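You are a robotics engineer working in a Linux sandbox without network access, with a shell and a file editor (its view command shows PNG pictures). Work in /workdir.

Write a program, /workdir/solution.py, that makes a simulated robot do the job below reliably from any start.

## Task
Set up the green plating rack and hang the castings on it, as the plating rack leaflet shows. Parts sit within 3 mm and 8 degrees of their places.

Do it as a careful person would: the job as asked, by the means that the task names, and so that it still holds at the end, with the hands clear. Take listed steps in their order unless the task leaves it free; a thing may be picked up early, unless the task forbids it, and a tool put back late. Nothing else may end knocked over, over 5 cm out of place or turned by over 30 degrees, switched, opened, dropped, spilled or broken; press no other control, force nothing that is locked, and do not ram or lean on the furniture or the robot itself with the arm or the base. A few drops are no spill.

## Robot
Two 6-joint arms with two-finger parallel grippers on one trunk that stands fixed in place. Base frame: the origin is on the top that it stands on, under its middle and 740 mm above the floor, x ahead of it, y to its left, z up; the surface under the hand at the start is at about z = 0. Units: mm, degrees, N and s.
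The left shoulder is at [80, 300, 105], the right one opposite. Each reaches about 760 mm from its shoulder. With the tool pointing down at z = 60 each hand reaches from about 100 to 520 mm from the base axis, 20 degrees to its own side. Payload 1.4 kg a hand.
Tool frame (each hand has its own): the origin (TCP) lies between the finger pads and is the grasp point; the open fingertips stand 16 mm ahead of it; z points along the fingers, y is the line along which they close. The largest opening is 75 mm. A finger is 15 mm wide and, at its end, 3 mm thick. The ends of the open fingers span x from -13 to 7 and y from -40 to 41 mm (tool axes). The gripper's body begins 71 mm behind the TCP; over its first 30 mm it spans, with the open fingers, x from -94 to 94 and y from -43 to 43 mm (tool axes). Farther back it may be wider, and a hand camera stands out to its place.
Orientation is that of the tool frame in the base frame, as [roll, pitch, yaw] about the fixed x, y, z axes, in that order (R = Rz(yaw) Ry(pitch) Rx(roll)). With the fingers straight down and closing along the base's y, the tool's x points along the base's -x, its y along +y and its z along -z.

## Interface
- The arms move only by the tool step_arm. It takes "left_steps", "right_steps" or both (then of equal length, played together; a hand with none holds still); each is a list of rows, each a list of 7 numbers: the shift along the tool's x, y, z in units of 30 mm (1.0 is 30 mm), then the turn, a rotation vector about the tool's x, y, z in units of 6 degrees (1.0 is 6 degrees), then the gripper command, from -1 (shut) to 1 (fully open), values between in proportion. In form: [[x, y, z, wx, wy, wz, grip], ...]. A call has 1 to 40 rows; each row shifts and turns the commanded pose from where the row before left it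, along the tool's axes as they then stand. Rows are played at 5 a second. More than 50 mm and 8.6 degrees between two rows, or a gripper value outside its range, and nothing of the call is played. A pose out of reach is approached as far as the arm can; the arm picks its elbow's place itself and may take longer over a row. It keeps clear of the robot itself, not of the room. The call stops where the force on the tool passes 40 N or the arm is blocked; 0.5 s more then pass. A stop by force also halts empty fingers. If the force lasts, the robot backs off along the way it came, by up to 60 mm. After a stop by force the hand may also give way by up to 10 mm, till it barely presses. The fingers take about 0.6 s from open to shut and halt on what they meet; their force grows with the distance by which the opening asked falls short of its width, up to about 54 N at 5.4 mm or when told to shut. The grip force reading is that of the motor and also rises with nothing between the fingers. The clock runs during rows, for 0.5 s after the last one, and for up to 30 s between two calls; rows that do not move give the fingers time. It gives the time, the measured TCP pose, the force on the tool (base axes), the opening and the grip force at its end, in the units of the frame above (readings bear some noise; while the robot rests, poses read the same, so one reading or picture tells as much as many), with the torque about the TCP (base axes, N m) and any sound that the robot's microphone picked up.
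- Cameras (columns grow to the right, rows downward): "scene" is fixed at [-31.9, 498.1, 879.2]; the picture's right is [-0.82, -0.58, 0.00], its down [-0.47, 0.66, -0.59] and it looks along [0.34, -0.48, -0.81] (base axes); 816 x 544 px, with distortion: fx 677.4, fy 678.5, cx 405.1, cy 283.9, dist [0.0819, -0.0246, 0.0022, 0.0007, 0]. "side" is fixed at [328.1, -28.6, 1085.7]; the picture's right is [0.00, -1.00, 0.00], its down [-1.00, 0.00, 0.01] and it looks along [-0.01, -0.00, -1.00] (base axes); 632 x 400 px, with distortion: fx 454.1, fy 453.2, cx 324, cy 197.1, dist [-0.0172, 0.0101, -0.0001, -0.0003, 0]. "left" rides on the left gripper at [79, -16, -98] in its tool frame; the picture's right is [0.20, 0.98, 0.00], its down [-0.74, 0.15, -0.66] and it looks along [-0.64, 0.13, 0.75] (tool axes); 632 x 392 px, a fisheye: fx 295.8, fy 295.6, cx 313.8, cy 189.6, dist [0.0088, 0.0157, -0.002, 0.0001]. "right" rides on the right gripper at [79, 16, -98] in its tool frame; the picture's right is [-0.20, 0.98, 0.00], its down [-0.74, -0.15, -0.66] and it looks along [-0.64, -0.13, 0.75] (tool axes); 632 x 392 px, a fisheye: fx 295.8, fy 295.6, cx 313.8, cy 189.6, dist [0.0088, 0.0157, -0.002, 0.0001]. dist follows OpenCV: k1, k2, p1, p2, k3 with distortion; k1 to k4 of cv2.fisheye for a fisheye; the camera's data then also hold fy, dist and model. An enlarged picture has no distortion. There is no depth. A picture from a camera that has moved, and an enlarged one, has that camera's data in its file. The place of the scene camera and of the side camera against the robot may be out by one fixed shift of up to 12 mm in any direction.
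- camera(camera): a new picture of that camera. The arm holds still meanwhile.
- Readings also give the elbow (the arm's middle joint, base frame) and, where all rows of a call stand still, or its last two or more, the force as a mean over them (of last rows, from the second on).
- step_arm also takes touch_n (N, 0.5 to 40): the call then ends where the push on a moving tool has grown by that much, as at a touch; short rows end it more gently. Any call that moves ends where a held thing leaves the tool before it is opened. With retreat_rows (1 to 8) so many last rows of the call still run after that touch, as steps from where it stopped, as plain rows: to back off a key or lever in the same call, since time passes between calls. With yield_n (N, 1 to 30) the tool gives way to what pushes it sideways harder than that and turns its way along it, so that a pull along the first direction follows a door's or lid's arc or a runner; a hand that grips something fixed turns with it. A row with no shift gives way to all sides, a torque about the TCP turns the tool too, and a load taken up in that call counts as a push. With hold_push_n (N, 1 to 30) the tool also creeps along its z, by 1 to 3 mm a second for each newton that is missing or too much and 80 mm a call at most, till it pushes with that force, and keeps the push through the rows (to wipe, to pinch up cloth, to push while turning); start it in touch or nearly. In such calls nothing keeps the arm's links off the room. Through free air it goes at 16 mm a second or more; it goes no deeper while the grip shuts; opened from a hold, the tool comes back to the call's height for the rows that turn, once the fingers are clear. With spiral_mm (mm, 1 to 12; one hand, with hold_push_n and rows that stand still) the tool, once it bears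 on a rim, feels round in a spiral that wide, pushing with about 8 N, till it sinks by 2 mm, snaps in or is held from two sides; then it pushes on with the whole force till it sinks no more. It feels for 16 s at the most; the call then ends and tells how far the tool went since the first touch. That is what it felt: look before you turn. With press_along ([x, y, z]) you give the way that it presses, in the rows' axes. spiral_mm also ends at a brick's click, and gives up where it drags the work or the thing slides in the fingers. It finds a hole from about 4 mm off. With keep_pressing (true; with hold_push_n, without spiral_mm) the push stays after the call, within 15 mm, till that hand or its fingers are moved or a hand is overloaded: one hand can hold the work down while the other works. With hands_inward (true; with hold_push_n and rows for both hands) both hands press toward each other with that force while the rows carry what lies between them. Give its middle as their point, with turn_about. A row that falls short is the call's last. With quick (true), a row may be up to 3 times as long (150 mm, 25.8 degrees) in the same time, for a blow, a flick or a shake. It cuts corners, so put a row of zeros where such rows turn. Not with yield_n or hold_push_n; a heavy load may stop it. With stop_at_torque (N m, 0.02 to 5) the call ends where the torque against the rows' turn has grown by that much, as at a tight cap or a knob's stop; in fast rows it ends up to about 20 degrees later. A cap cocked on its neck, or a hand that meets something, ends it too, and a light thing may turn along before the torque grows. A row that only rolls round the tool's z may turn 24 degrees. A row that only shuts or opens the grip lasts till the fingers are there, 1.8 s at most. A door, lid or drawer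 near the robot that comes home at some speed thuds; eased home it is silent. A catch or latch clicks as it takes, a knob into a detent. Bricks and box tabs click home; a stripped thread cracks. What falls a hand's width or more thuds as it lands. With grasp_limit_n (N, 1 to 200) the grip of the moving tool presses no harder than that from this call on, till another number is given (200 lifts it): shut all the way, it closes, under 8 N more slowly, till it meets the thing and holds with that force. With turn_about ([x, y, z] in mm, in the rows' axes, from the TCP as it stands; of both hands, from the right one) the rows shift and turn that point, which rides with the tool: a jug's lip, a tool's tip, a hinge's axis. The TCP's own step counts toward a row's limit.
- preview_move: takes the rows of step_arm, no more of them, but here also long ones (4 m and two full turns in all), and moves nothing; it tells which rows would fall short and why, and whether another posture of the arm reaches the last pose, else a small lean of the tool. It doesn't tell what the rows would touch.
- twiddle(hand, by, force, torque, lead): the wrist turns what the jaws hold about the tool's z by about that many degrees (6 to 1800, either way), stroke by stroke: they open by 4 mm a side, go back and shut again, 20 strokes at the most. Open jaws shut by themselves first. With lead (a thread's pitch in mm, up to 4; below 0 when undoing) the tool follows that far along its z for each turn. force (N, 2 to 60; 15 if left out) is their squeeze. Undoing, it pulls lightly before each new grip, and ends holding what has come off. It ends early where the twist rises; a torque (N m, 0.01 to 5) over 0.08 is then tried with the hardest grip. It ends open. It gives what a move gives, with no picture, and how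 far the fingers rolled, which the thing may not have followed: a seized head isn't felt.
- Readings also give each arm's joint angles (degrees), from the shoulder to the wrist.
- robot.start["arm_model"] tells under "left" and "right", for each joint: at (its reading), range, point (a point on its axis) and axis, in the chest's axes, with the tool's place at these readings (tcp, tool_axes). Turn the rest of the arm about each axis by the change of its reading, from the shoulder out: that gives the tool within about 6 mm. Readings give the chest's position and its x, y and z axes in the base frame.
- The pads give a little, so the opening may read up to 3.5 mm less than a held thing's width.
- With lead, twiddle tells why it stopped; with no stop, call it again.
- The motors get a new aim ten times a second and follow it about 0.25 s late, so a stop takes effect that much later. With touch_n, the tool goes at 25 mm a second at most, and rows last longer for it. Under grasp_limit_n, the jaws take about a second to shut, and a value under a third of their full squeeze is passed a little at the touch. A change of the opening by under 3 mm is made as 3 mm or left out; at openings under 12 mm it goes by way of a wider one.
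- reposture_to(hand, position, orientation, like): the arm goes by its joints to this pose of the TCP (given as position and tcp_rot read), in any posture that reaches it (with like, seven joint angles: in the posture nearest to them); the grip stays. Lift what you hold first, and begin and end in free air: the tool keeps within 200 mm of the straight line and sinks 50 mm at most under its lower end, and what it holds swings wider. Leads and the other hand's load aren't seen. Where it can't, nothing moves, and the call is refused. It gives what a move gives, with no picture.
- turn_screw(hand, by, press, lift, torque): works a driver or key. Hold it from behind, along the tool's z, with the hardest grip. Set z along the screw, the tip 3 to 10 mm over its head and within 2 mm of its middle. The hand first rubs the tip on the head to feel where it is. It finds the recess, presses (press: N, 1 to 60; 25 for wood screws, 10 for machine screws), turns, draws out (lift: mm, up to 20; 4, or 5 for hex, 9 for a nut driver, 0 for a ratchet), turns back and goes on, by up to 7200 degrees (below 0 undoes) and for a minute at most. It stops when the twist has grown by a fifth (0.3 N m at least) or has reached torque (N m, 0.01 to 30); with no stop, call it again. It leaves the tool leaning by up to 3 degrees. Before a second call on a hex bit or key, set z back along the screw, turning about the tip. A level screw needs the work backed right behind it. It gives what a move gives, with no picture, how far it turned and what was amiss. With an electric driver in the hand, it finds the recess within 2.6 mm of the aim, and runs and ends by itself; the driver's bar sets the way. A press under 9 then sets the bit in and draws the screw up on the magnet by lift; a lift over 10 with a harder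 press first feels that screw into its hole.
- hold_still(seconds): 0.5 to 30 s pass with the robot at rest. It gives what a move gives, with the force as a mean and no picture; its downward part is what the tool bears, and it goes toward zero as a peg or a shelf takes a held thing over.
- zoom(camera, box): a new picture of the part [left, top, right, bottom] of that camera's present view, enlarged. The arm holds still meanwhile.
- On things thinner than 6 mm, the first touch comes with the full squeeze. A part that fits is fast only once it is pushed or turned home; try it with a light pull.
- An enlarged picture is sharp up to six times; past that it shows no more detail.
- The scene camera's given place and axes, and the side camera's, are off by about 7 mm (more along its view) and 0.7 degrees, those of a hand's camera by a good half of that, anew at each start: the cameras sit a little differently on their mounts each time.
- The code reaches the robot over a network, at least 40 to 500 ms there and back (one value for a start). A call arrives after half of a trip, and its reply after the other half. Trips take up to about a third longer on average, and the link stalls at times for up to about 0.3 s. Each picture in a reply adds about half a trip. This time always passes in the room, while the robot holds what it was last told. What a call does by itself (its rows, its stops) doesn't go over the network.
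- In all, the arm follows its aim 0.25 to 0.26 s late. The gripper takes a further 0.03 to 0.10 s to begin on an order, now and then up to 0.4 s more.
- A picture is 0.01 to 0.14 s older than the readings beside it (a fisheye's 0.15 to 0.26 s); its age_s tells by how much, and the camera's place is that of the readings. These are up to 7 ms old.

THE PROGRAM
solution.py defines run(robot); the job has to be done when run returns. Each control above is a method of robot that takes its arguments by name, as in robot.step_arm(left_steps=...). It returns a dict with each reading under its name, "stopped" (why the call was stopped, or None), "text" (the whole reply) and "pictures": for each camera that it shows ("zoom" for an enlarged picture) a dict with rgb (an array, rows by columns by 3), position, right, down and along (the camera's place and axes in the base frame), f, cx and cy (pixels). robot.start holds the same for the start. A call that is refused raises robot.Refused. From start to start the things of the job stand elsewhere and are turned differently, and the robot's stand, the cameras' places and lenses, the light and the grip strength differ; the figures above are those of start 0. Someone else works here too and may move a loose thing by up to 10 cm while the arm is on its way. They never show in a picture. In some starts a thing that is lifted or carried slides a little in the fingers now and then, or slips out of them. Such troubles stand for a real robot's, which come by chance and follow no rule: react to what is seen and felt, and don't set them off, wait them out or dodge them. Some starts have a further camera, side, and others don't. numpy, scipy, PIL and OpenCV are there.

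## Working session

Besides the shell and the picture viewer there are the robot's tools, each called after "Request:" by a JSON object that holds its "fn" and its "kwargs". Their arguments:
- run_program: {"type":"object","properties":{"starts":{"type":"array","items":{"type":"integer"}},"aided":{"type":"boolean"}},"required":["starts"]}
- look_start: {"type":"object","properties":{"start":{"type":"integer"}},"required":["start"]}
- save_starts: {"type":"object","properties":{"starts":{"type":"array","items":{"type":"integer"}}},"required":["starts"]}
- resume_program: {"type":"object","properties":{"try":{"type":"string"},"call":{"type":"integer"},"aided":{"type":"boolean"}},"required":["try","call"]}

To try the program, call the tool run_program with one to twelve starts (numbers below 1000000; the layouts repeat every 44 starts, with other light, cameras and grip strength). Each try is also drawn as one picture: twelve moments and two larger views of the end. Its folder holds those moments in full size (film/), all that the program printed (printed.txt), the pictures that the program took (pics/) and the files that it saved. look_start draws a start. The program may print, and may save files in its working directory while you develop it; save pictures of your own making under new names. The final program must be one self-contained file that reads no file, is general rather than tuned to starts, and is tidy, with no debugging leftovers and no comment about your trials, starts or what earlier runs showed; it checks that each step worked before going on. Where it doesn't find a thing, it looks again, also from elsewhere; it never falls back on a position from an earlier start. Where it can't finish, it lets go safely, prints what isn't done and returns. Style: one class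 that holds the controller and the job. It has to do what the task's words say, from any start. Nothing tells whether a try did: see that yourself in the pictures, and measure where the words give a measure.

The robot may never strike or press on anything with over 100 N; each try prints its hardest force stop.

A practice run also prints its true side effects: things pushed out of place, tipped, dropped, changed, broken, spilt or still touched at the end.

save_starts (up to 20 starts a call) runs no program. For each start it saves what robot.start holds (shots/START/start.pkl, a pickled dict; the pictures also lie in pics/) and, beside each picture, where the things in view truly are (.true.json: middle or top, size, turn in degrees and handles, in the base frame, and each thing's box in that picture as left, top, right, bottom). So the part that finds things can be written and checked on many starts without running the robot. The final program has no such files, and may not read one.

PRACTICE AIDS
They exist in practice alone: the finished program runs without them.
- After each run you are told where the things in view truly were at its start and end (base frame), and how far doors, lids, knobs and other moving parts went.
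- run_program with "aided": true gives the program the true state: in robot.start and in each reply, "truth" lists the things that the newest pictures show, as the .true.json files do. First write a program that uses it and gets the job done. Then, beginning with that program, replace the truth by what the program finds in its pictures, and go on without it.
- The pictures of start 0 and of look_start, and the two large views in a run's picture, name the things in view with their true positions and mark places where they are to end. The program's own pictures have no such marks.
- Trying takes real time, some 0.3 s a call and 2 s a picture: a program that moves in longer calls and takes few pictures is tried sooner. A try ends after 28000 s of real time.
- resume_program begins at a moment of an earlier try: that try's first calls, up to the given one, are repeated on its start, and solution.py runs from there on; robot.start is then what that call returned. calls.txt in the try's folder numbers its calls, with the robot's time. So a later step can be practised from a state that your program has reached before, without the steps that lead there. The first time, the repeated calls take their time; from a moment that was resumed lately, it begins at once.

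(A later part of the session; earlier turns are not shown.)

```bash
cd /workdir && cat src/p1.py; cat fake.py | head -80; cat ed.py; cat t4.py
```

```text
# ---------------------------------------------------------------- shapes
# A shape has edges (rows of point, tangent, two limits for the outward normal, radius), convex hulls that
# paint it into a picture, and rounded boxes (pose, half sizes and radius) for keeping clear of it.

CORNERS = np.array(list(itertools.product((-1., 1.), repeat=3)))


def edge_rows(points, tangent, limit_a=0., limit_b=0., radius=0.):
    rows = np.zeros((len(points), 13))
    rows[:, :3], rows[:, 3:6], rows[:, 6:9], rows[:, 9:12], rows[:, 12] = points, tangent, limit_a, limit_b, radius
    return rows


def dotted(a, b, spacing):
    count = max(1, round(norm(b - a) / spacing))
    return a + (b - a) * ((np.arange(count) + .5) / count)[:, None]


def convex(points, spacing=3., radius=0.):
    points = np.array(points, float)
    hull, edges = ConvexHull(points), []
    for i, neighbours in enumerate(hull.neighbors):
        for j in neighbours[neighbours > i]:
            m, n = hull.equations[[i, j], :3]
            if m @ n < .9999:
                a, b = points[np.intersect1d(hull.simplices[i], hull.simplices[j])]
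                edges.append(edge_rows(dotted(a, b, spacing), unit(b - a), m - n * (m @ n), n - m * (m @ n), radius))
    return Bag(edges=np.vstack(edges), hulls=[points], boxes=[])


def brick(corner_a, corner_b, spacing=3., radius=.5):
    middle, half = np.add(corner_a, corner_b) / 2, abs(np.subtract(corner_a, corner_b)) / 2 - radius
    return Bag(edges=convex(middle + CORNERS * half, spacing, radius).edges,
               hulls=[middle + CORNERS * (half + .7 * radius)], boxes=[(frame(*middle), [*half, radius])])


def rod(a, b, radius, spacing=4., ends=False):
    a, b = np.array(a, float), np.array(b, float)
    pose, along = frame(*(a + b) / 2), unit(b - a)
    first = unit(np.cross(along, np.eye(3)[np.argmin(abs(along))]))
    pose[:3, :3] = np.array([first, np.cross(along, first), along]).T
    angles = np.arange(16)[:, None] * np.pi / 8
    spokes = np.cos(angles) * pose[:3, 0] + np.sin(angles) * pose[:3, 1]
    edges = [edge_rows(dotted(a, b, spacing), along, radius=radius)]
    if ends:
        edges += [edge_rows(end + radius * spokes, np.cross(along, spokes), way, spokes)
                  for end, way in ((a, -along), (b, along))]
    size = [radius / 4, radius / 4, max(0, norm(b - a) / 2 - .75 * radius), .75 * radius]
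    return Bag(edges=np.vstack(edges), hulls=[np.vstack([a + radius * spokes, b + radius * spokes])],
               boxes=[(pose, size if ends else [0, 0, norm(b - a) / 2, radius])])


def union(pieces, colour, coloured_from=-np.inf, sheen=0.):
    """A shape that is bare up to x = coloured_from; its tall faces look grey at angles with a sine below `sheen`."""
    boxes = [box for piece in pieces for box in piece.boxes]
    hulls = np.array([np.resize(hull, (32, 3)) for piece in pieces for hull in piece.hulls])
    low, high = hulls.min((0, 1)), hulls.max((0, 1))
    edges = np.vstack([piece.edges for piece in pieces])
    sparse = np.unique((edges[:, :3] / 6).round(), axis=0, return_index=True)[1]
    return Bag(edges=edges, hulls=hulls, colour=colour, coloured_from=coloured_from, sheen=sheen,
               middle=(low + high) / 2, half=(high - low) / 2, balls=edges[sparse][:, [0, 1, 2, 12]],
               box_poses=np.array([inv(pose) for pose, _ in boxes]), box_sizes=np.array([size for _, size in boxes]))


# The rack's frame has its origin under the middle of its plate, x to the back and y to the left.
POCKETS = [(-59.9, 77.06), (-14.9, 127.06), (30.1, 177.06)]  # x and top, from the low bar to the top bar
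POCKET_DEPTH = 15.
PLATE = np.array([85., 125., 4.])  # half its length and width, and its thickness
POST_X, POST_Y, POST_TOP = 64., 108., 215.
PRONGS = (-78., -26., 26., 78.)
RADIUS = {'ring': 11.7, 'medium hoop': 15., 'large hoop': 18.}
WALL = 2.3


def rack_shape():
    pieces = [rod([63.9, -POST_Y, 190.3], [63.9, POST_Y, 190.3], 3.7)]
    rail_tops = [(x + 5.8, top - 19) for x, top in POCKETS[1:]] + [(67.2, 187.3)]
    for side in (-1, 1):
        y = side * POST_Y
        pieces += [rod([POST_X, y, 12], [POST_X, y, 193], 3.77), rod([-69.2, y, 12], [-58.4, y, 58], 3.77),
                   rod([POST_X, y, 193.3], [POST_X, y, POST_TOP], 6.76, 2, ends=True)]
        for (x, top), (rail_x, rail_z) in zip(POCKETS, rail_tops):
            pieces += [brick([x - 7.46, side * 100.1, top - 22.7], [x + 7.46, side * 119.8, top]),
                       rod([x + 6.3, y, top - 19], [rail_x, y, rail_z], 3.77)]
        for x in (-70, POST_X):
            pieces[0].boxes += brick([x - 8, y - 8, 0], [x + 8, y + 8, 10]).boxes
    pieces[0].boxes += brick(PLATE * [-1, -1, -2], PLATE).boxes
    return union(pieces, 'green')


def bar_shape(with_body, with_prongs):
    """Origin in its middle, y along it, prongs toward -x; with the edges of its green body, its bare prongs or both."""
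    body = [brick([-3, -115.5, -9], [3, 115.5, 9], 2, .9)]
    prongs = [brick([-25, y - 2.5, -9], [end, y + 2.5, top], 1.5, .2)
              for y in PRONGS for end, top in ((-3, -7), (-23.4, -3.5))]
    for piece in body * (not with_body) + prongs * (not with_prongs):
        piece.edges = piece.edges[:0]
    shape = union(body + prongs, 'green', -3.1, .27 * with_prongs)
    shape.balls = np.vstack([shape.balls, [[x, y, -6.5, 2.5] for x in (-22.5, -13) for y in PRONGS]])
    return shape


def casting_shape(radius, colour):
    """Origin in the middle, axis along x.  The more its rim mirrors the room, the smaller it looks."""
    scale = {'copper': 1.006, 'gold': 1.002, 'silver': .995}[colour]
    section = [(way * x, scale * (radius - depth)) for way in (-1, 1)
               for x, depth in ((3.3, WALL), (3.55, 1.4), (3.15, .35), (1.1, 0))]
    angles = np.linspace(0, 2 * np.pi, 25)
    pieces = [convex([[x, r * np.cos(a), r * np.sin(a)] for x, r in section for a in pair], 1.6)
              for pair in zip(angles, angles[1:])]
    pieces[0].boxes = [(frame(rx=angle), [2.5, radius - 1, .4 * radius - 1, 1]) for angle in (0, 45, 90, 135)]
    return union(pieces, colour)


def hook_shape():
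    """Origin in the middle of the collar, stem toward -z, curl toward +x."""
    curl = [[13 - 13 * np.cos(a), 0, 26 + 13 * np.sin(a)] for a in np.linspace(0, np.pi, 9)]
    wire = [[0, 0, 6.9]] + curl
    pieces = [brick([-5.9, -5.9, -6.9], [5.9, 5.9, 6.9], 1.5), rod([0, 0, -23.8], [0, 0, -6.9], 2.9, 1.5, ends=True),
              rod(curl[-1], [26, 0, 16], 2.75, 1.5, ends=True)]
    return union(pieces + [rod(a, b, 2.75, 1.5) for a, b in zip(wire, wire[1:])], 'copper')


SHAPES = {'frame': rack_shape(), 'bar': bar_shape(True, False), 'prongs': bar_shape(False, True), 'hook': hook_shape(),
          'ring': casting_shape(RADIUS['ring'], 'copper'),
          'medium hoop': casting_shape(RADIUS['medium hoop'], 'gold'),
          'large hoop': casting_shape(RADIUS['large hoop'], 'silver'),
          'tray': union([brick([-80, -76, 0], [80, 76, 12])], 'pale'),
          'block': union([brick([-60, -20, 0], [60, 20, 20])], 'pale')}
CLOSE_UPS = {**SHAPES, 'bar': bar_shape(True, True)}

# A finger's cross-sections in the tool frame, less their rounding: z, from x, to x, inner and outer face.
FINGER = np.array([[15.3, -2.9, 5.8, .76, 2.3], [6, -11.8, 6.3, .65, 3.8], [-8, -22.6, 6.2, .8, 6],
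                   [-22, -34.8, 7, 1.6, 10.1], [-36, -50.2, 6.8, 3.2, 16.4], [-52, -94, 7.3, 3.2, 26],
                   [-66, -94, 7.3, 3.2, 27]])
FINGER_ROUNDING = .7


@functools.lru_cache
def hand_shape(opening):
    """The hand as its own camera sees it, with the edges of the fingers' ends."""
    pieces = [convex([[x, way * (opening / 2 + y), cut[0]] for cut in pair for x in cut[1:3] for y in cut[3:]],
                     1.5, FINGER_ROUNDING) for way in (-1, 1) for pair in zip(FINGER, FINGER[1:])]
    shape = union(pieces + [brick([-94, -66, -88], [9, 66, -58])], 'dark')
    shape.edges = shape.edges[shape.edges[:, 2] > -33]
    return shape


@functools.lru_cache
def hand_balls(side, opening):
    """Balls (x, y, z, radius) that cover the hand, with a margin that grows away from the fingertips."""
    balls = []
    for z in (15.3, 11.5, 7, 1, -6, -15, -25, -36, -44, -52, -64):
        low, high, inner, outer = (np.interp(-z, -FINGER[:, 0], FINGER[:, k]) for k in range(1, 5))
        margin = FINGER_ROUNDING + .08 * (16 - z)
        balls += [[x, way * (opening / 2 + y), z, margin] for way in (-1, 1) for y in (inner, outer)
                  for x in np.linspace(low, high, 2 + int((high - low) / (7 + 2 * margin)))]
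    balls += [[x, y, -74, 20] for x in np.linspace(-83, -4, 5) for y in np.linspace(-32, 32, 4)]
    balls += [[-44, 0, z, 42] for z in (-105, -135, -166)]
    balls += [[-15 + 103 * k, -18 * side * k, -120 + 12 * k, 16] for k in np.linspace(0, .8, 6)]
    return np.array(balls + [[88, -18 * side, -108, 24]])


def link_balls(frames):
    """Balls that cover an arm from its foot to its wrist, and the motor that stands out there."""
    at = frames[:, :3, 3]
    spine = [at[0] * [1, 1, .4], at[1], at[2], apply(frames[2], [-60, 0, 50]), at[3], at[4]]
    return np.array([[*(a + (b - a) * k), 50] for a, b in zip(spine, spine[1:])
                     for k in np.linspace(0, 1, 2 + int(norm(b - a) / 45))]
                    + [[*apply(frames[4], [-out, 0, 0]), 43] for out in (42, 68)])


def box_distance(points, half):
    outside = abs(points) - half
    return norm(np.maximum(outside, 0), axis=-1) + np.minimum(outside.max(-1), 0)


def gap_to(shape, pose, balls, enough):
    """The least distance from the balls to a shape, or `enough` where it is more."""
    points = (balls[:, :3] - pose[:3, 3]) @ pose[:3, :3]
    near = box_distance(points - shape.middle, shape.half) - balls[:, 3] < enough + shape.half.max() / 5
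    if not near.any():
        return enough
    local = points[near] @ shape.box_poses[:, :3, :3].transpose(0, 2, 1) + shape.box_poses[:, None, :3, 3]
    sizes = shape.box_sizes[:, None]
    return min(enough, (box_distance(local, sizes[..., :3]) - sizes[..., 3] - balls[near, 3]).min())

"""fake.py start[m]... : planning-only run on a saved layout (m: co-worker moves rack/tray)"""
from v import *
import dv
OUT=[]
dv.print=lambda *a:OUT.append(' '.join(map(str,a)))
class Rb:
    class Refused(Exception): pass
class Fake(PlatingRackJob):
    def drive(s,arm,path,pace=30.,free=True): arm.q=np.clip(path[-1],LOWEST,HIGHEST);arm.opening=arm.width if arm.held else arm.grip;s.n+=1;s.carry_along()
    def settle(s,arm,t,*a): s.drive(arm,[s.solve(arm,t)])
    def set_grip(s,arm,o): arm.grip=arm.opening=o
    def get_in_step(s,*a,**k): pass
    def holds_well(s,arm): return True
    def sight_part(s,arm,t,near,d):
        if d: t.pose=frame(*s.rng.normal(0,[1.5,1.5,0]))@t.pose
        return True
    def sight_held(s,*a): s.carry_along()
    def sight_rack(s,*a): s.carry_along()
    def lift(s,arm):
        super().lift(arm)
        if arm.held.kind in RADIUS: arm.hold=frame(*s.rng.normal(0,[1.5,0,1.5]))@arm.hold
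    def sight_at_rack(s,arm,t,*a): s.carry_along();return True
    def touch_down(s,arm,t): s.glide(arm,[t]);OUT.append('via '+arm.held.kind[0]);return 0
    def survey(s): s.in_doubt=False;s.uncover(s.rack.pose)
    def review(s): s.uncover(s.rack.pose)
    def plan(s,seat):
        t=time.time();p=super().plan(seat)
        if p and p.cost>=TIGHT: OUT.append('T '+seat.kind[0])
        if time.time()-t>25: OUT.append('slow '+seat.kind[0])
        if not p and s.daring>=6: pickle.dump((vars(s)|{'robot':0},seat),open(f'/tmp/fk{s.tag}.pkl','wb'));raise KeyError(f'NOPLAN {[x is seat for x in s.seats].index(True)}')
        return p
    def hang_casting(s,arm,place):
        if arm.held.kind[0]=='l' and abs(place[1,3])>50:
            t=place@inv(arm.hold);P=hand_shape(36.).edges;P=np.c_[apply(t,P[:,:3]),P[:,12]]
            d=next((d for d in range(8) if min(gap_to(SHAPES['frame'],np.eye(4),P+[d,0,z,0],9) for z in (1,5,10))<.5),9)
            if d<4: OUT.append(f'{arm.name[0]}{place[1,3]:.0f} roll{np.degrees(np.arcsin(t[2,1])):.0f} d{d}')
        return super().hang_casting(arm,place)
    def recover(s):
        s.bad+=1
        if s.bad>7: pickle.dump((vars(s)|{'robot':0},None),open(f'/tmp/fk{s.tag}.pkl','wb'));raise KeyError('BAD')
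        super().recover()
def state(tag):
    j=object.__new__(Fake);st,seat=pickle.load(open(f'/tmp/fk{tag}.pkl','rb'));vars(j).update(st);j.robot=Rb();return j,seat
def make(tag):
    n=int(tag.rstrip('mnf'));r=Rb();r.start=pickle.load(open(f'shots/{n}/start.pkl','rb'));j=Fake(r);j.tag=tag;j.n=j.bad=0;j.rng=g=np.random.default_rng([n,*map(ord,tag)]);T={}
    for p in glob.glob(f'shots/{n}/**/*.true.json',recursive=True):
        J=json.load(open(p))
        for t in (J if isinstance(J,list) else J['things']): T[t['name'],tuple(t['centre'])]=t
    for t in T.values():
        k=next(k for k in('frame',*PARTS) if t['name'].endswith(k));P=frame(*t['centre'],rz=t['yaw']+90)
        if k=='frame': j.errors[-3:]=*P[:2,3],heading(P);j.things.insert(0,j.rack)
        else: j.note(k,P@frame(11*(k=='bar'),ry=90*(k=='ring' and P[2,3]<6)))
    j.carry_along();m=np.mean([t.pose[:3,3] for t in j.loose('medium hoop')],0);l=np.mean([t.pose[:3,3] for t in j.loose('large hoop')],0)
    j.note('tray',frame(*m[:2],rz=np.degrees(np.arctan2(*(l-m)[1::-1]))-90)@frame(0,3.8));H=[]
    for name in j.fixed:
        p=j.lenses[name];K=np.array([[p['f'],0,p['cx']],[0,p['fy'],p['cy']],[0,0,1]]);v=mkview(dict(p,rgb=cv2.undistort(p['rgb'],K,np.array(p['dist']))));v.name=name;v.hidden=j.robot_mask(v)
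        f=fit(v,SHAPES['frame'],j.rack.pose,spread([8,8,10,.6,.6,.6],inv(j.rack.pose)@v.pose),v.hidden);v.pose=j.rack.pose@inv(f.pose)@v.pose
        v.bare,v.taken,v.plain=table_and_clutter(v);v.known=v.hidden.copy();j.overviews.append(v)
    j.map_clutter()
    for v in j.overviews:
        for b in j.warm_blobs(v):
            if j.missing('hook') and 45<b.length<80 and b.width<45 and j.clutter_at(b.middle)<22 and b.middle[1]<330:
                f=j.identify(v,'hook',b)
                if f.score>.6: j.note('hook',frame(z=6.5-f.pose[2,3])@f.pose)
    j.map_clutter()
    def free(t,P,m):
        b=SHAPES[t.kind].balls[:,:3] if t.kind!='frame' else SHAPES['tray'].balls[:,:3]*[85/80,125/76,1];b=np.c_[apply(P,b)[:,:2],np.full((len(b),2),m)];return j.gap(b,MAST,[t],0.)>=0
    while j.missing('hook'):
        P=frame(*g.uniform([110,-330],[450,100]),rz=g.uniform(0,360))@resting('hook')[g.integers(2)]
        if free(Bag(kind='hook'),P,12): j.note('hook',P)
    t={'m':j.rack,'n':j.loose('tray')[0]}.get(tag[-1])
    for _ in range(300*bool(t)):
        a=g.uniform(0,6.3);P=frame(*g.uniform(30,80)*np.array([np.cos(a),np.sin(a)]))@t.pose@frame(rz=g.uniform(-8,8))
        if free(t,P,5):
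            t.pose=P;j.errors[-3:]=*j.rack.pose[:2,3],heading(j.rack.pose);j.open_table|=ndimage.binary_dilation(j.open_table,iterations=6);break
    for k in RADIUS if tag[-1]=='f' else ():
        t=j.loose(k)[0]
        while 1:
            P=frame(*g.uniform([170,-230],[400,100]),3.5,ry=90)
            if free(t,P,4): t.pose=P;break
import glob
def rep(a,b,n=1):
    hit=[f for f in glob.glob('/workdir/src/*') if a in open(f).read()]
    assert len(hit)==1,(len(hit),a[:70]);s=open(hit[0]).read();assert n==0 or s.count(a)==n,(s.count(a),a[:70]);open(hit[0],'w').write(s.replace(a,b))
def span(a,z,b):
    hit=[f for f in glob.glob('/workdir/src/p*') if a in open(f).read()];assert len(hit)==1,(len(hit),a[:70])
    s=open(hit[0]).read();assert s.count(a)==1,a;i=s.index(a);j=s.index(z,i+1) if z else len(s);open(hit[0],'w').write(s[:i]+b+s[j:])
NOSIDE=False;MAXBAD=40;ATTEMPTS=9
def main(j):
    for a in j.arms: j.raise_arm(a)
    j.get_ready();sp,pl=j.seat_part,j.plan;g=np.random.default_rng(int(j.rack.pose[0,3]*10));done=[];home=[]
    def f(arm,seat):
        if seat.kind=='bar' or any(s is seat for s in done): return sp(arm,seat)
        T=j.tool_pose(arm);p0=(T@arm.hold)[:3,3];sw=lambda p:np.degrees(np.arctan2(p[1]-300*arm.side,p[0]-60))
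        for _ in range(300):
            t=g.choice(j.loose('tray')*2+j.loose('block')+[j.rack]*4);h=(PLATE if t is j.rack else SHAPES[t.kind].half)[:2];u=g.uniform(-1,1,2);k=g.integers(2);u[k]=np.sign(u[k])
            p=apply(t.pose,[*u*(h+8*(t.kind=='block')),40]);q=j.solve(arm,frame(*p,rz=sw(p)-sw(p0))@frame(*-p0)@T)
            if leeway(q)>5 and j.gaps_at(arm,q,MAST,False).min()>6: break
        else: return sp(arm,seat)
        done.append(seat);home[:]=[t.pose[:3,3] for t in j.loose(seat.kind) if t is not arm.held]
        j.make_way(arm,j.tool_pose(arm,q));j.travel(arm,q);j.set_grip(arm,arm.width+10);raise Setback(f'DROP {seat.kind} at {t.kind} {p.round()}')
    def p(seat):
        if any(s is seat for s in done): j.loose=lambda k:[t for t in j.things if t.kind==k and not t.seat and all(norm(t.pose[:3,3]-h)>10 for h in home)]
        try: return pl(seat)
        finally: vars(j).pop('loose',0)
    j.seat_part,j.plan=f,p
    try:
        for ids in([0,1,2],[3,4],[7,8],[11,12],[15,16]): j.complete([j.seats[i] for i in ids])
    finally: del j.seat_part,j.plan
```

```bash
cd /workdir && cat > a99.py <<'E'
from fake import *
cands={}
for over in (0,180):
  for along in (-100,-56,-4,48,98):
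    for tilt in (-20,5,30):
      for lean in (0,-28,28):
        cands[over,along,tilt,lean]=[grasp(frame(ry=over) @ frame(0, -end * along, 1.5, rz=-90 * end), tilt, 1, 12, 6, 1, frame(rx=lean*end)) for end in (1,-1)]
for along in (-100,-52,100):
  for tilt in (-12,10,35):
    for lean in (0,-15,15):
        cands['flat',along,tilt,lean]=[grasp(frame(0, end * along, ry=-90) @ frame(rz=-90 * end), tilt, 1, 14, 18,1,frame(rx=lean*end)) for end in (1,-1)]
g=np.random.default_rng(int(sys.argv[1]));res=[]
for r in sys.argv[2:]:
    D=load(r);j=object.__new__(Fake);vars(j).update(D['st']);j.robot=Rb();j.daring=2
    bar=next(t for t in j.things if t.kind=='bar' and (not t.seat or r!='53.99'));own=bar.pose
    low=j.seats[0].thing
    t=Bag(kind='bar',pose=own,seat=None)
    j.things=[x for x in j.things if x.kind in('frame','tray','block') or x is low]+[t]
    n=0
    while n<36:
        k=n%3;P=j.rack.pose@frame(*g.uniform([-220,-220],[-40,220]),rz=g.choice([0,180])+g.normal(0,35))@resting('bar')[k]
        if r=='53.99' and n==2: P=own
        b=SHAPES['bar'].balls;b=np.c_[apply(P,b[:,:3])+[0,0,4.5],b[:,3]]
        if j.gap(b,MAST,[t],0.)<-.5: continue
        n+=1;t.pose=P
        ok=lambda G:any(j.best_reach(a,'bar',P,x,False,t) for a in j.arms for x in G)
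        if ok(SHIFTING_GRASPS['bar']): res.append((r,k,None));continue
        res.append((r,k,[c for c,G in cands.items() if ok(G)],(inv(j.rack.pose)@P)[:2,3].round(),P is own))
pickle.dump(res,open(f'/tmp/a99_{sys.argv[1]}.pkl','wb'))
E
(python3 a99.py 1 53.99 53.88 53.89 53.91 53.93 53.94 &) ; time python3 a99.py 2 53.96 53.98 53.100 53.101 53.103 53.104; sleep 20; ls /tmp/a99*
cat > a99b.py <<'E'
import pickle,collections
R=pickle.load(open('/tmp/a99_1.pkl','rb'))+pickle.load(open('/tmp/a99_2.pkl','rb'))
for k in range(3):
    X=[r for r in R if r[1]==k];B=[r for r in X if r[2] is not None];print(k,len(X),len(B),sum(not r[2] for r in B),[list(r[3]) for r in B if not r[2]])
    S=[set(r[2]) for r in B if r[2]]
    while S:
        c=collections.Counter(x for s in S for x in s).most_common(4);print('  ',c);S=[s for s in S if c[0][0] not in s]
print([r[2] for r in R if r[2] is not None and r[4]])
E
python3 a99b.py
```

```text
/tmp/a99_1.pkl
/tmp/a99_2.pkl
0 144 2 0 []
   [((0, -56, 5, -28), 2), ((0, -56, -20, 28), 1), ((0, 98, 30, 28), 1), ((0, 48, 30, 0), 1)]
1 144 21 8 [[np.float64(-43.0), np.float64(9.0)], [np.float64(-216.0), np.float64(196.0)], [np.float64(-42.0), np.float64(50.0)], [np.float64(-61.0), np.float64(26.0)], [np.float64(-55.0), np.float64(-8.0)], [np.float64(-68.0), np.float64(7.0)], [np.float64(-65.0), np.float64(-14.0)], [np.float64(-54.0), np.float64(-25.0)]]
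   [(('flat', -100, 10, 0), 9), (('flat', 100, 35, 0), 7), (('flat', -52, -12, 0), 5), (('flat', -100, 35, 0), 2)]
   [(('flat', -52, 35, 0), 2), (('flat', 100, 35, 0), 1), (('flat', 100, 10, 0), 1), (('flat', -52, -12, 0), 1)]
   [(('flat', 100, 35, 0), 1), (('flat', -52, -12, 0), 1)]
   [(('flat', -52, -12, 0), 1)]
2 144 32 0 []
   [((180, 98, 5, 28), 27), ((180, -100, 30, 28), 24), ((180, 98, -20, 28), 24), ((180, -56, 30, 28), 22)]
   [((180, -100, 5, 28), 3), ((180, 98, -20, 28), 3), ((180, -4, 5, 28), 2), ((180, 98, -20, 0), 2)]
   [((180, 98, -20, 28), 2), ((180, 98, -20, 0), 1), ((180, 98, 5, 0), 1)]
[[(180, -100, 5, 28), (180, -100, 30, 28), (180, -56, 5, 28), (180, -56, 30, 28), (180, -4, 5, 28), (180, -4, 30, 28), (180, 48, 5, 28), (180, 48, 30, 28), (180, 98, 5, 28), (180, 98, 30, 28)]]
real	0m9.640s
user	0m9.284s
sys	0m0.228s
```

```bash
cd /workdir && cat > e1.py <<'E'
from ed import *
span("""        ways = [(0, 0), (0, -20), (30, 0), (30, -20), (55, -10), (95, -10)""","""    spots = [(frame(), 11.8, 0)]""",
"""        by_pose = {(0, 0): [(0, 0), (0, -20), (30, 0), (30, -20), (55, -10), (95, -10), (-85, 25), (-105, 14),
                            (-105, 40)],
                   (180, 0): [(-4, 0), (-4, 25), (-56, 10), (48, 0)],
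                   (180, 28): [(-4, 5), (48, 5), (-56, 25), (98, 5), (98, -20), (-100, 20)]}
        by_faces = [grasp(frame(ry=over) @ frame(0, -end * along, 1.5, rz=-90 * end), tilt, 1, 12, 6,
                          1 + abs(along) / 20 + lean / 14, frame(rx=lean * end))
                    for (over, lean), ways in by_pose.items() for along, tilt in ways for end in (1, -1)]
        return by_faces + [grasp(frame(0, end * along, ry=-90) @ frame(rz=-90 * end), tilt, 1, 14, 18, abs(along) / 12)
                           for along, tilt in ((-52, -12), (-52, 25), (-100, 10), (100, 35)) for end in (1, -1)]
""")
E
python3 e1.py; ./mk.sh; cat > a99c.py <<'E'
from fake import *
D=load('53.99');j=object.__new__(Fake);vars(j).update(D['st']);j.robot=Rb();j.daring=0;j.tries=[];j.tag='x';j.n=j.bad=0;j.rng=np.random.default_rng(0)
s=j.seats[2];s.attempts=0;j.in_doubt=False
for _ in range(4):
    t=time.time();p=j.plan(s);sys.stdout.write(f"{p.arm.name} {twist(p.grasp.pose).round()} {p.cost:.1f} {None if p.via is None else twist(p.via).round()} {time.time()-t:.0f}s\n")
    j.work_on(s)
    if s.thing: break
sys.stdout.write(str(OUT[-5:])+'\n')
E
python3 a99c.py; cat t.py t5.py mk.sh
```

```text
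2526 solution.py
left [  5. 103. -12.  -6. -37.  92.] 31.7 [170.  40.   3.  24.  88. -24.] 1s
right [-14. -55.   0. -69.  69. -69.] 12.4 None 0s
['T b', 'T b', 'via b']
NOSIDE=False;MAXBAD=14;ATTEMPTS=10
def main(j):
    j.run()
NOSIDE=False;MAXBAD=14;ATTEMPTS=10
def main(j):
    for n in j.fixed: j.overview(n)
    for a in j.arms: j.attempt(j.raise_arm,a)
    j.get_ready()
    j.complete(j.seats[:3])
#!/bin/bash
# mk.sh [test file] : dev build;  mk.sh final : clean build
cd /workdir
if [ "$1" = final ]; then cat src/p*.py > solution.py; else cat src/p*.py src/over.txt src/dbg.txt ${1:-t.py} > solution.py; fi
python3 -m py_compile solution.py && wc -l solution.py
```

```bash
cd /workdir && cat > t6.py <<'E'
NOSIDE=False;MAXBAD=40;ATTEMPTS=12
def main(j):
    for n in j.fixed: j.overview(n)
    for a in j.arms: j.raise_arm(a)
    j.get_ready();sp=j.seat_part;g=np.random.default_rng(int(j.rack.pose[0,3]*10));done=[]
    def f(arm,seat):
        if any(s is seat for s in done): return sp(arm,seat)
        reach=j.best_seating(arm,seat,Bag(pose=inv(arm.hold),width=arm.width))
        if not reach: return sp(arm,seat)
        j.make_way(arm,reach.tool);goal=j.solve(arm,j.way_in(seat.kind,reach.tool,True)[0])
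        path=j.route(arm,goal,13,True) or j.route(arm,goal,9)
        if not path: return sp(arm,seat)
        P=[arm.q]+path;L=np.r_[0,np.cumsum([norm((a-b)*REACH) for a,b in zip(P,P[1:])])];s=L[-1]*g.uniform(.25,1)
        q=np.array([np.interp(s,L,c) for c in np.transpose(P)]);j.drive(arm,[p for p,l in zip(P[1:],L[1:]) if l<s]+[q],24.)
        done.append(seat);p=(inv(j.rack.pose)@j.tool_pose(arm)@arm.hold)[:3,3];j.set_grip(arm,arm.width+10);raise Setback(f'DROP {seat.kind} at {p.round()}')
    j.seat_part=f
    try: j.complete(j.seats[:3])
    finally: del j.seat_part
E
./mk.sh t6.py; for n in 104; do ./sm.sh 53.$n; done
```

```text
2541 solution.py
[153] -> left [321 291 9.] via (([350., 280., 9.]), 60) 7.7; [156] the bar is not where it was ; [201] -> left [267 228 9.] via (([395., 280., 9.]), 90) 7.3; [215] TOUCH .9 [.7 .3 -.9 -.1 -.1 -.]; [246] -> left [422 329 9.] via (([485., 320., 9.]), 150) 17.9; [261] TOUCH -1.1 [.3 -.1 1.1 0 .1 -.1]; [274] text ['stopped in row 10 (left hand): the held thing left the tool']; [328] the bar has shifted in the left hand ; [433] -> right [460 -135 11.] via (([440., -360., 12.]), 0) 10.1; [448] TOUCH -5.9 [-1.2 .1 6 .1 .5 .]; [588] shift_casting medium; [717] -> right [270 -73 7.] via (([170., -80., 6.]), 90) 10.6; [731] TOUCH .5 [0 .4 -.5 -.1 -.1 .]; [745] text ['stopped in row 9 (left hand): the held thing left the tool']; [783] BLOCKED [1.8 .3 -.2 -.1 -.6 .]; [790] BLOCKED [-1.6 -.2 -7.7 -.1 1.4 -.]; [799] -> right [120 -169 6.] via (([215., -160., 6.]), -150) 11.5; [815] TOUCH -1.4 [-.2 1.1 1.5 -.1 1 .5]; [845] BLOCKED [-1 -2 5.3 1 -.4 -.3]; [851] BLOCKED [0 1.1 -5 -.4 -.1 -1.2]; [857] BLOCKED [2.2 2 3.3 .8 -1 -.8]; [883] turn_hook hook; 
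```

```bash
cd /workdir && ./lg.sh 53.104 | grep -E "REVIEW ring" | tail -8; ls runs/053_start104/film | tail -4; python3 - <<'E'
from v import *
D=load('53.104')
F=[(n,f) for n,f in enumerate(D['fits']) if 'gauged' in f['who']][-2:]
import sys
for n,f in F: sys.stdout.write(f"{n} {f['v']}\n")
E
```

```text
[482] REVIEW ring [-.2 .5 .] 1 yaw -1 s0.71 TRUE [.4 1 0 -1 10.]
[482] REVIEW ring [-.5 .3 -.3] 1 yaw 1 s0.82 TRUE [-.6 1 0 1 9.]
[482] REVIEW ring [-.2 .5 .] 1 yaw 1 s0.80 TRUE [.4 1 0 0 2.]
[482] REVIEW ring [-.7 .3 -.1] 1 yaw -1 s0.82 TRUE [-.6 1 0 9 104.]
08_1181s.png
09_1385s.png
10_1708s.png
11_2074s.png
739 385
740 386
```

Request:
{"fn": "run_program", "kwargs": {"starts": [99,105,106,107,108,109,110,112], "aided": true}}

```text
start 99: the program ran to its end; ended at 2014 s after 1755 calls; force stops 1, the hardest at 41 N; side effects: none; picture: runs/054_start99/film.png
truly, at the start (base frame, mm): plating rack frame middle [402.0, -64.0, 108.0], turned -88.0 degrees; pronged bar middle [349.0, 115.0, 9.0], turned 1.0 degrees; pronged bar middle [467.0, 212.0, 9.0], turned -174.0 degrees; pronged bar middle [89.0, 45.0, 9.0], turned -86.0 degrees; cast ring middle [470.0, -285.0, 12.0], turned -72.0 degrees; cast ring middle [219.0, -293.0, 12.0], turned 35.0 degrees; cast ring middle [469.0, -395.0, 12.0], turned 149.0 degrees; cast ring middle [397.0, -413.0, 12.0], turned -117.0 degrees; cast medium hoop middle [283.0, -288.0, 20.0], turned -91.0 degrees; cast medium hoop middle [323.0, -289.0, 20.0], turned -91.0 degrees; cast medium hoop middle [363.0, -289.0, 20.0], turned -91.0 degrees; cast medium hoop middle [403.0, -290.0, 20.0], turned -91.0 degrees; cast large hoop middle [285.0, -232.0, 23.0], turned -91.0 degrees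; cast large hoop middle [325.0, -233.0, 23.0], turned -91.0 degrees; cast large hoop middle [365.0, -233.0, 23.0], turned -91.0 degrees; cast large hoop middle [405.0, -234.0, 23.0], turned -91.0 degrees
truly, at the end (base frame, mm): plating rack frame middle [402.0, -64.0, 108.0], turned -88.0 degrees; pronged bar middle [361.0, -54.0, 19.0], turned -25.0 degrees; pronged bar middle [331.0, -65.0, 71.0], turned -88.0 degrees; pronged bar middle [420.0, 77.0, 107.0], turned -101.0 degrees; cast ring middle [470.0, -285.0, 12.0], turned -72.0 degrees; cast ring middle [219.0, -293.0, 12.0], turned 35.0 degrees; cast ring middle [469.0, -395.0, 12.0], turned 149.0 degrees; cast ring middle [397.0, -413.0, 12.0], turned -117.0 degrees; cast medium hoop middle [283.0, -288.0, 20.0], turned -91.0 degrees; cast medium hoop middle [323.0, -289.0, 20.0], turned -91.0 degrees; cast medium hoop middle [363.0, -289.0, 20.0], turned -91.0 degrees; cast medium hoop middle [403.0, -290.0, 20.0], turned -91.0 degrees; cast large hoop middle [285.0, -232.0, 23.0], turned -91.0 degrees; cast large hoop middle [325.0, -233.0, 23.0], turned -91.0 degrees; cast large hoop middle [365.0, -233.0, 23.0], turned -91.0 degrees; cast large hoop middle [405.0, -234.0, 23.0], turned -91.0 degrees
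b0.8/1 b- b- r- r- r- r- m- m- m- m- l- l- l- l- h- h-

start 105: the program ran to its end; ended at 889 s after 747 calls; force stops 0; side effects: none; picture: runs/054_start105/film.png
truly, at the start (base frame, mm): plating rack frame middle [379.0, 45.0, 108.0], turned -82.0 degrees; pronged bar middle [355.0, 222.0, 9.0], turned -1.0 degrees; pronged bar middle [344.0, 280.0, 9.0], turned 7.0 degrees; pronged bar middle [383.0, 359.0, 9.0], turned 10.0 degrees; cast ring middle [435.0, -319.0, 12.0], turned -16.0 degrees; cast ring middle [113.0, -61.0, 12.0], turned 75.0 degrees; cast ring middle [116.0, 53.0, 12.0], turned -159.0 degrees; cast ring middle [148.0, -186.0, 12.0], turned -123.0 degrees; cast medium hoop middle [315.0, -189.0, 20.0], turned -91.0 degrees; cast medium hoop middle [355.0, -189.0, 20.0], turned -91.0 degrees; cast medium hoop middle [395.0, -190.0, 20.0], turned -91.0 degrees; cast medium hoop middle [435.0, -190.0, 20.0], turned -91.0 degrees; cast large hoop middle [316.0, -133.0, 23.0], turned -91.0 degrees; cast large hoop middle [356.0, -133.0, 23.0], turned -91.0 degrees; cast large hoop middle [396.0, -134.0, 23.0], turned -91.0 degrees; cast large hoop middle [436.0, -134.0, 23.0], turned -91.0 degrees
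truly, at the end (base frame, mm): plating rack frame middle [379.0, 45.0, 108.0], turned -82.0 degrees; pronged bar middle [308.0, 36.0, 71.0], turned -82.0 degrees; pronged bar middle [384.0, 53.0, 19.0], turned -51.0 degrees; pronged bar middle [355.0, 45.0, 136.0], turned -80.0 degrees; cast ring middle [435.0, -319.0, 12.0], turned -16.0 degrees; cast ring middle [113.0, -61.0, 12.0], turned 75.0 degrees; cast ring middle [116.0, 53.0, 12.0], turned -159.0 degrees; cast ring middle [148.0, -186.0, 12.0], turned -123.0 degrees; cast medium hoop middle [315.0, -189.0, 20.0], turned -91.0 degrees; cast medium hoop middle [355.0, -189.0, 20.0], turned -91.0 degrees; cast medium hoop middle [395.0, -190.0, 20.0], turned -91.0 degrees; cast medium hoop middle [435.0, -190.0, 20.0], turned -91.0 degrees; cast large hoop middle [316.0, -133.0, 23.0], turned -91.0 degrees; cast large hoop middle [356.0, -133.0, 23.0], turned -91.0 degrees; cast large hoop middle [396.0, -134.0, 23.0], turned -91.0 degrees; cast large hoop middle [436.0, -134.0, 23.0], turned -91.0 degrees
b0.6/1 b- b- r- r- r- r- m- m- m- m- l- l- l- l- h- h-

start 106: the program ran to its end; ended at 687 s after 397 calls; force stops 0; side effects: none; picture: runs/054_start106/film.png
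truly, at the start (base frame, mm): plating rack frame middle [392.0, -65.0, 108.0], turned -89.0 degrees; pronged bar middle [191.0, 115.0, 9.0], turned -179.0 degrees; pronged bar middle [354.0, 169.0, 9.0], turned 3.0 degrees; pronged bar middle [307.0, 244.0, 9.0], turned -11.0 degrees; cast ring middle [412.0, -475.0, 12.0], turned -45.0 degrees; cast ring middle [461.0, -416.0, 12.0], turned 52.0 degrees; cast ring middle [280.0, -103.0, 12.0], turned 68.0 degrees; cast ring middle [245.0, -209.0, 12.0], turned 114.0 degrees; cast medium hoop middle [315.0, -294.0, 20.0], turned -94.0 degrees; cast medium hoop middle [355.0, -297.0, 20.0], turned -94.0 degrees; cast medium hoop middle [394.0, -300.0, 20.0], turned -94.0 degrees; cast medium hoop middle [434.0, -303.0, 20.0], turned -94.0 degrees; cast large hoop middle [319.0, -238.0, 23.0], turned -94.0 degrees; cast large hoop middle [359.0, -241.0, 23.0], turned -94.0 degrees; cast large hoop middle [399.0, -244.0, 23.0], turned -94.0 degrees; cast large hoop middle [439.0, -248.0, 23.0], turned -94.0 degrees
truly, at the end (base frame, mm): plating rack frame middle [392.0, -65.0, 108.0], turned -89.0 degrees; pronged bar middle [366.0, -67.0, 121.0], turned -89.0 degrees; pronged bar middle [321.0, -66.0, 71.0], turned -89.0 degrees; pronged bar middle [465.0, -29.0, 19.0], turned -111.0 degrees; cast ring middle [412.0, -475.0, 12.0], turned -45.0 degrees; cast ring middle [461.0, -416.0, 12.0], turned 52.0 degrees; cast ring middle [280.0, -103.0, 12.0], turned 69.0 degrees; cast ring middle [245.0, -209.0, 12.0], turned 114.0 degrees; cast medium hoop middle [315.0, -294.0, 20.0], turned -94.0 degrees; cast medium hoop middle [355.0, -297.0, 20.0], turned -94.0 degrees; cast medium hoop middle [394.0,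 -300.0, 20.0], turned -94.0 degrees; cast medium hoop middle [434.0, -303.0, 20.0], turned -94.0 degrees; cast large hoop middle [319.0, -238.0, 23.0], turned -94.0 degrees; cast large hoop middle [359.0, -241.0, 23.0], turned -94.0 degrees; cast large hoop middle [399.0, -244.0, 23.0], turned -94.0 degrees; cast large hoop middle [439.0, -248.0, 23.0], turned -94.0 degrees
b0.9/1 b0.8/0 b- r- r- r- r- m- m- m- m- l- l- l- l- h- h-

start 107: the program ran to its end; ended at 629 s after 379 calls; force stops 0; side effects: none; picture: runs/054_start107/film.png
truly, at the start (base frame, mm): plating rack frame middle [331.0, 88.0, 108.0], turned -82.0 degrees; pronged bar middle [339.0, 264.0, 9.0], turned -2.0 degrees; pronged bar middle [300.0, 320.0, 9.0], turned 0.0 degrees; pronged bar middle [361.0, 394.0, 9.0], turned 4.0 degrees; cast ring middle [318.0, -253.0, 12.0], turned 149.0 degrees; cast ring middle [429.0, -87.0, 12.0], turned 64.0 degrees; cast ring middle [420.0, -215.0, 12.0], turned 130.0 degrees; cast ring middle [199.0, -256.0, 12.0], turned -94.0 degrees; cast medium hoop middle [240.0, -147.0, 20.0], turned -90.0 degrees; cast medium hoop middle [280.0, -147.0, 20.0], turned -90.0 degrees; cast medium hoop middle [320.0, -147.0, 20.0], turned -90.0 degrees; cast medium hoop middle [360.0, -147.0, 20.0], turned -90.0 degrees; cast large hoop middle [240.0, -91.0, 23.0], turned -90.0 degrees; cast large hoop middle [280.0, -91.0, 23.0], turned -90.0 degrees; cast large hoop middle [320.0, -91.0, 23.0], turned -90.0 degrees; cast large hoop middle [360.0, -91.0, 23.0], turned -90.0 degrees
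truly, at the end (base frame, mm): plating rack frame middle [331.0, 88.0, 108.0], turned -82.0 degrees; pronged bar middle [261.0, 79.0, 71.0], turned -82.0 degrees; pronged bar middle [305.0, 85.0, 121.0], turned -82.0 degrees; pronged bar middle [285.0, 133.0, 50.0], turned -62.0 degrees; cast ring middle [318.0, -253.0, 12.0], turned 149.0 degrees; cast ring middle [429.0, -87.0, 12.0], turned 64.0 degrees; cast ring middle [420.0, -215.0, 12.0], turned 130.0 degrees; cast ring middle [199.0, -256.0, 12.0], turned -94.0 degrees; cast medium hoop middle [240.0, -147.0, 20.0], turned -90.0 degrees; cast medium hoop middle [280.0, -147.0, 20.0], turned -90.0 degrees; cast medium hoop middle [320.0, -147.0, 20.0], turned -90.0 degrees; cast medium hoop middle [360.0, -147.0, 20.0], turned -90.0 degrees; cast large hoop middle [240.0, -91.0, 23.0], turned -90.0 degrees; cast large hoop middle [280.0, -91.0, 23.0], turned -90.0 degrees; cast large hoop middle [320.0, -91.0, 23.0], turned -90.0 degrees; cast large hoop middle [360.0, -91.0, 23.0], turned -90.0 degrees
b1.0/0 b0.5/1 b- r- r- r- r- m- m- m- m- l- l- l- l- h- h-

start 108: the program ran to its end; ended at 1315 s after 1135 calls; force stops 0; side effects: none; picture: runs/054_start108/film.png
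truly, at the start (base frame, mm): plating rack frame middle [386.0, 100.0, 108.0], turned -85.0 degrees; pronged bar middle [292.0, 272.0, 9.0], turned 0.0 degrees; pronged bar middle [406.0, 326.0, 9.0], turned -1.0 degrees; pronged bar middle [289.0, 395.0, 9.0], turned 7.0 degrees; cast ring middle [148.0, -107.0, 12.0], turned -19.0 degrees; cast ring middle [152.0, -39.0, 12.0], turned 30.0 degrees; cast ring middle [470.0, -89.0, 12.0], turned -61.0 degrees; cast ring middle [210.0, -75.0, 12.0], turned 96.0 degrees; cast medium hoop middle [282.0, -130.0, 20.0], turned -89.0 degrees; cast medium hoop middle [322.0, -129.0, 20.0], turned -89.0 degrees; cast medium hoop middle [362.0, -128.0, 20.0], turned -89.0 degrees; cast medium hoop middle [402.0, -128.0, 20.0], turned -89.0 degrees; cast large hoop middle [281.0, -74.0, 23.0], turned -89.0 degrees; cast large hoop middle [321.0, -73.0, 23.0], turned -89.0 degrees; cast large hoop middle [361.0, -72.0, 23.0], turned -89.0 degrees; cast large hoop middle [401.0, -72.0, 23.0], turned -89.0 degrees
truly, at the end (base frame, mm): plating rack frame middle [386.0, 100.0, 108.0], turned -85.0 degrees; pronged bar middle [315.0, 94.0, 71.0], turned -85.0 degrees; pronged bar middle [342.0, 105.0, 59.0], turned -82.0 degrees; pronged bar middle [305.0, 169.0, 72.0], turned 11.0 degrees; cast ring middle [148.0, -107.0, 12.0], turned -19.0 degrees; cast ring middle [152.0, -39.0, 12.0], turned 30.0 degrees; cast ring middle [470.0, -89.0, 12.0], turned -61.0 degrees; cast ring middle [210.0, -75.0, 12.0], turned 96.0 degrees; cast medium hoop middle [282.0, -130.0, 20.0], turned -89.0 degrees; cast medium hoop middle [322.0, -129.0, 20.0], turned -89.0 degrees; cast medium hoop middle [362.0, -128.0, 20.0], turned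 -89.0 degrees; cast medium hoop middle [402.0, -128.0, 20.0], turned -89.0 degrees; cast large hoop middle [281.0, -74.0, 23.0], turned -89.0 degrees; cast large hoop middle [321.0, -73.0, 23.0], turned -89.0 degrees; cast large hoop middle [361.0, -72.0, 23.0], turned -89.0 degrees; cast large hoop middle [401.0, -72.0, 23.0], turned -89.0 degrees
b0.7/0 b- b- r- r- r- r- m- m- m- m- l- l- l- l- h- h-

start 109: the program ran to its end; ended at 1280 s after 1090 calls; force stops 0; side effects: none; picture: runs/054_start109/film.png
truly, at the start (base frame, mm): plating rack frame middle [390.0, 40.0, 108.0], turned -90.0 degrees; pronged bar middle [420.0, 209.0, 9.0], turned -5.0 degrees; pronged bar middle [307.0, 268.0, 9.0], turned -1.0 degrees; pronged bar middle [267.0, 318.0, 9.0], turned -1.0 degrees; cast ring middle [157.0, -177.0, 12.0], turned 105.0 degrees; cast ring middle [452.0, -118.0, 12.0], turned 30.0 degrees; cast ring middle [128.0, -51.0, 12.0], turned -68.0 degrees; cast ring middle [446.0, -346.0, 12.0], turned 41.0 degrees; cast medium hoop middle [308.0, -224.0, 20.0], turned -95.0 degrees; cast medium hoop middle [348.0, -227.0, 20.0], turned -95.0 degrees; cast medium hoop middle [388.0, -230.0, 20.0], turned -95.0 degrees; cast medium hoop middle [427.0, -234.0, 20.0], turned -95.0 degrees; cast large hoop middle [312.0, -168.0, 23.0], turned -95.0 degrees; cast large hoop middle [352.0, -171.0, 23.0], turned -95.0 degrees; cast large hoop middle [392.0, -175.0, 23.0], turned -95.0 degrees; cast large hoop middle [432.0, -178.0, 23.0], turned -95.0 degrees
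truly, at the end (base frame, mm): plating rack frame middle [404.0, 55.0, 108.0], turned -95.0 degrees; pronged bar middle [343.0, 117.0, 20.0], turned -43.0 degrees; pronged bar middle [333.0, 61.0, 71.0], turned -95.0 degrees; pronged bar middle [387.0, 49.0, 20.0], turned -83.0 degrees; cast ring middle [157.0, -177.0, 12.0], turned 105.0 degrees; cast ring middle [452.0, -118.0, 12.0], turned 30.0 degrees; cast ring middle [128.0, -51.0, 12.0], turned -68.0 degrees; cast ring middle [446.0, -346.0, 12.0], turned 41.0 degrees; cast medium hoop middle [308.0, -224.0, 20.0], turned -95.0 degrees; cast medium hoop middle [348.0, -227.0, 20.0], turned -95.0 degrees; cast medium hoop middle [388.0, -230.0, 20.0], turned -95.0 degrees; cast medium hoop middle [427.0, -234.0, 20.0], turned -95.0 degrees; cast large hoop middle [312.0, -168.0, 23.0], turned -95.0 degrees; cast large hoop middle [352.0, -171.0, 23.0], turned -95.0 degrees; cast large hoop middle [392.0, -175.0, 23.0], turned -95.0 degrees; cast large hoop middle [432.0, -178.0, 23.0], turned -95.0 degrees
b0.6/1 b- b- r- r- r- r- m- m- m- m- l- l- l- l- h- h-

start 110: the program ran to its end; ended at 747 s after 487 calls; force stops 0; side effects: none; picture: runs/054_start110/film.png
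truly, at the start (base frame, mm): plating rack frame middle [390.0, 40.0, 108.0], turned -90.0 degrees; pronged bar middle [270.0, 203.0, 9.0], turned -1.0 degrees; pronged bar middle [331.0, 301.0, 9.0], turned 0.0 degrees; pronged bar middle [379.0, 361.0, 9.0], turned -173.0 degrees; cast ring middle [473.0, -241.0, 12.0], turned -123.0 degrees; cast ring middle [458.0, -129.0, 12.0], turned 21.0 degrees; cast ring middle [413.0, -338.0, 12.0], turned -103.0 degrees; cast ring middle [484.0, -192.0, 12.0], turned -99.0 degrees; cast medium hoop middle [290.0, -197.0, 20.0], turned -90.0 degrees; cast medium hoop middle [330.0, -197.0, 20.0], turned -90.0 degrees; cast medium hoop middle [370.0, -197.0, 20.0], turned -90.0 degrees; cast medium hoop middle [410.0, -197.0, 20.0], turned -90.0 degrees; cast large hoop middle [290.0, -141.0, 23.0], turned -90.0 degrees; cast large hoop middle [330.0, -141.0, 23.0], turned -90.0 degrees; cast large hoop middle [370.0, -141.0, 23.0], turned -90.0 degrees; cast large hoop middle [410.0, -141.0, 23.0], turned -90.0 degrees
truly, at the end (base frame, mm): plating rack frame middle [390.0, 40.0, 108.0], turned -90.0 degrees; pronged bar middle [363.0, 3.0, 64.0], turned -108.0 degrees; pronged bar middle [319.0, 41.0, 71.0], turned -90.0 degrees; pronged bar middle [364.0, 41.0, 121.0], turned -90.0 degrees; cast ring middle [473.0, -241.0, 12.0], turned -123.0 degrees; cast ring middle [458.0, -129.0, 12.0], turned 21.0 degrees; cast ring middle [413.0, -338.0, 12.0], turned -103.0 degrees; cast ring middle [484.0, -192.0, 12.0], turned -99.0 degrees; cast medium hoop middle [290.0, -197.0, 20.0], turned -90.0 degrees; cast medium hoop middle [330.0, -197.0, 20.0], turned -90.0 degrees; cast medium hoop middle [370.0, -197.0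, 20.0], turned -90.0 degrees; cast medium hoop middle [410.0, -197.0, 20.0], turned -90.0 degrees; cast large hoop middle [290.0, -141.0, 23.0], turned -90.0 degrees; cast large hoop middle [330.0, -141.0, 23.0], turned -90.0 degrees; cast large hoop middle [370.0, -141.0, 23.0], turned -90.0 degrees; cast large hoop middle [410.0, -141.0, 23.0], turned -90.0 degrees
b1.1/1 b0.7/1 b- r- r- r- r- m- m- m- m- l- l- l- l- h- h-

start 112: the program ran to its end; ended at 895 s after 543 calls; force stops 0; side effects: none; picture: runs/054_start112/film.png
truly, at the start (base frame, mm): plating rack frame middle [390.0, 4.0, 108.0], turned -93.0 degrees; pronged bar middle [410.0, 172.0, 9.0], turned 2.0 degrees; pronged bar middle [350.0, 220.0, 9.0], turned 0.0 degrees; pronged bar middle [495.0, 292.0, 9.0], turned -166.0 degrees; cast ring middle [237.0, -324.0, 12.0], turned -1.0 degrees; cast ring middle [193.0, -170.0, 12.0], turned 120.0 degrees; cast ring middle [382.0, -408.0, 12.0], turned -93.0 degrees; cast ring middle [334.0, -410.0, 12.0], turned 120.0 degrees; cast medium hoop middle [327.0, -224.0, 20.0], turned -105.0 degrees; cast medium hoop middle [366.0, -235.0, 20.0], turned -105.0 degrees; cast medium hoop middle [404.0, -246.0, 20.0], turned -105.0 degrees; cast medium hoop middle [443.0, -256.0, 20.0], turned -105.0 degrees; cast large hoop middle [342.0, -170.0, 23.0], turned -105.0 degrees; cast large hoop middle [380.0, -181.0, 23.0], turned -105.0 degrees; cast large hoop middle [419.0, -192.0, 23.0], turned -105.0 degrees; cast large hoop middle [458.0, -202.0, 23.0], turned -105.0 degrees
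truly, at the end (base frame, mm): plating rack frame middle [390.0, 4.0, 108.0], turned -93.0 degrees; pronged bar middle [319.0, 6.0, 71.0], turned -93.0 degrees; pronged bar middle [364.0, 5.0, 121.0], turned -93.0 degrees; pronged bar middle [409.0, 3.0, 171.0], turned -93.0 degrees; cast ring middle [237.0, -324.0, 12.0], turned -1.0 degrees; cast ring middle [193.0, -170.0, 12.0], turned 120.0 degrees; cast ring middle [382.0, -408.0, 12.0], turned -93.0 degrees; cast ring middle [334.0, -410.0, 12.0], turned 120.0 degrees; cast medium hoop middle [327.0, -224.0, 20.0], turned -105.0 degrees; cast medium hoop middle [366.0, -235.0, 20.0], turned -105.0 degrees; cast medium hoop middle [404.0, -246.0, 20.0], turned -105.0 degrees; cast medium hoop middle [443.0, -256.0, 20.0], turned -105.0 degrees; cast large hoop middle [342.0, -170.0, 23.0], turned -105.0 degrees; cast large hoop middle [380.0, -181.0, 23.0], turned -105.0 degrees; cast large hoop middle [419.0, -192.0, 23.0], turned -105.0 degrees; cast large hoop middle [458.0, -202.0, 23.0], turned -105.0 degrees
b1.1/0 b0.4/0 b0.3/2 r- r- r- r- m- m- m- m- l- l- l- l- h- h-
```

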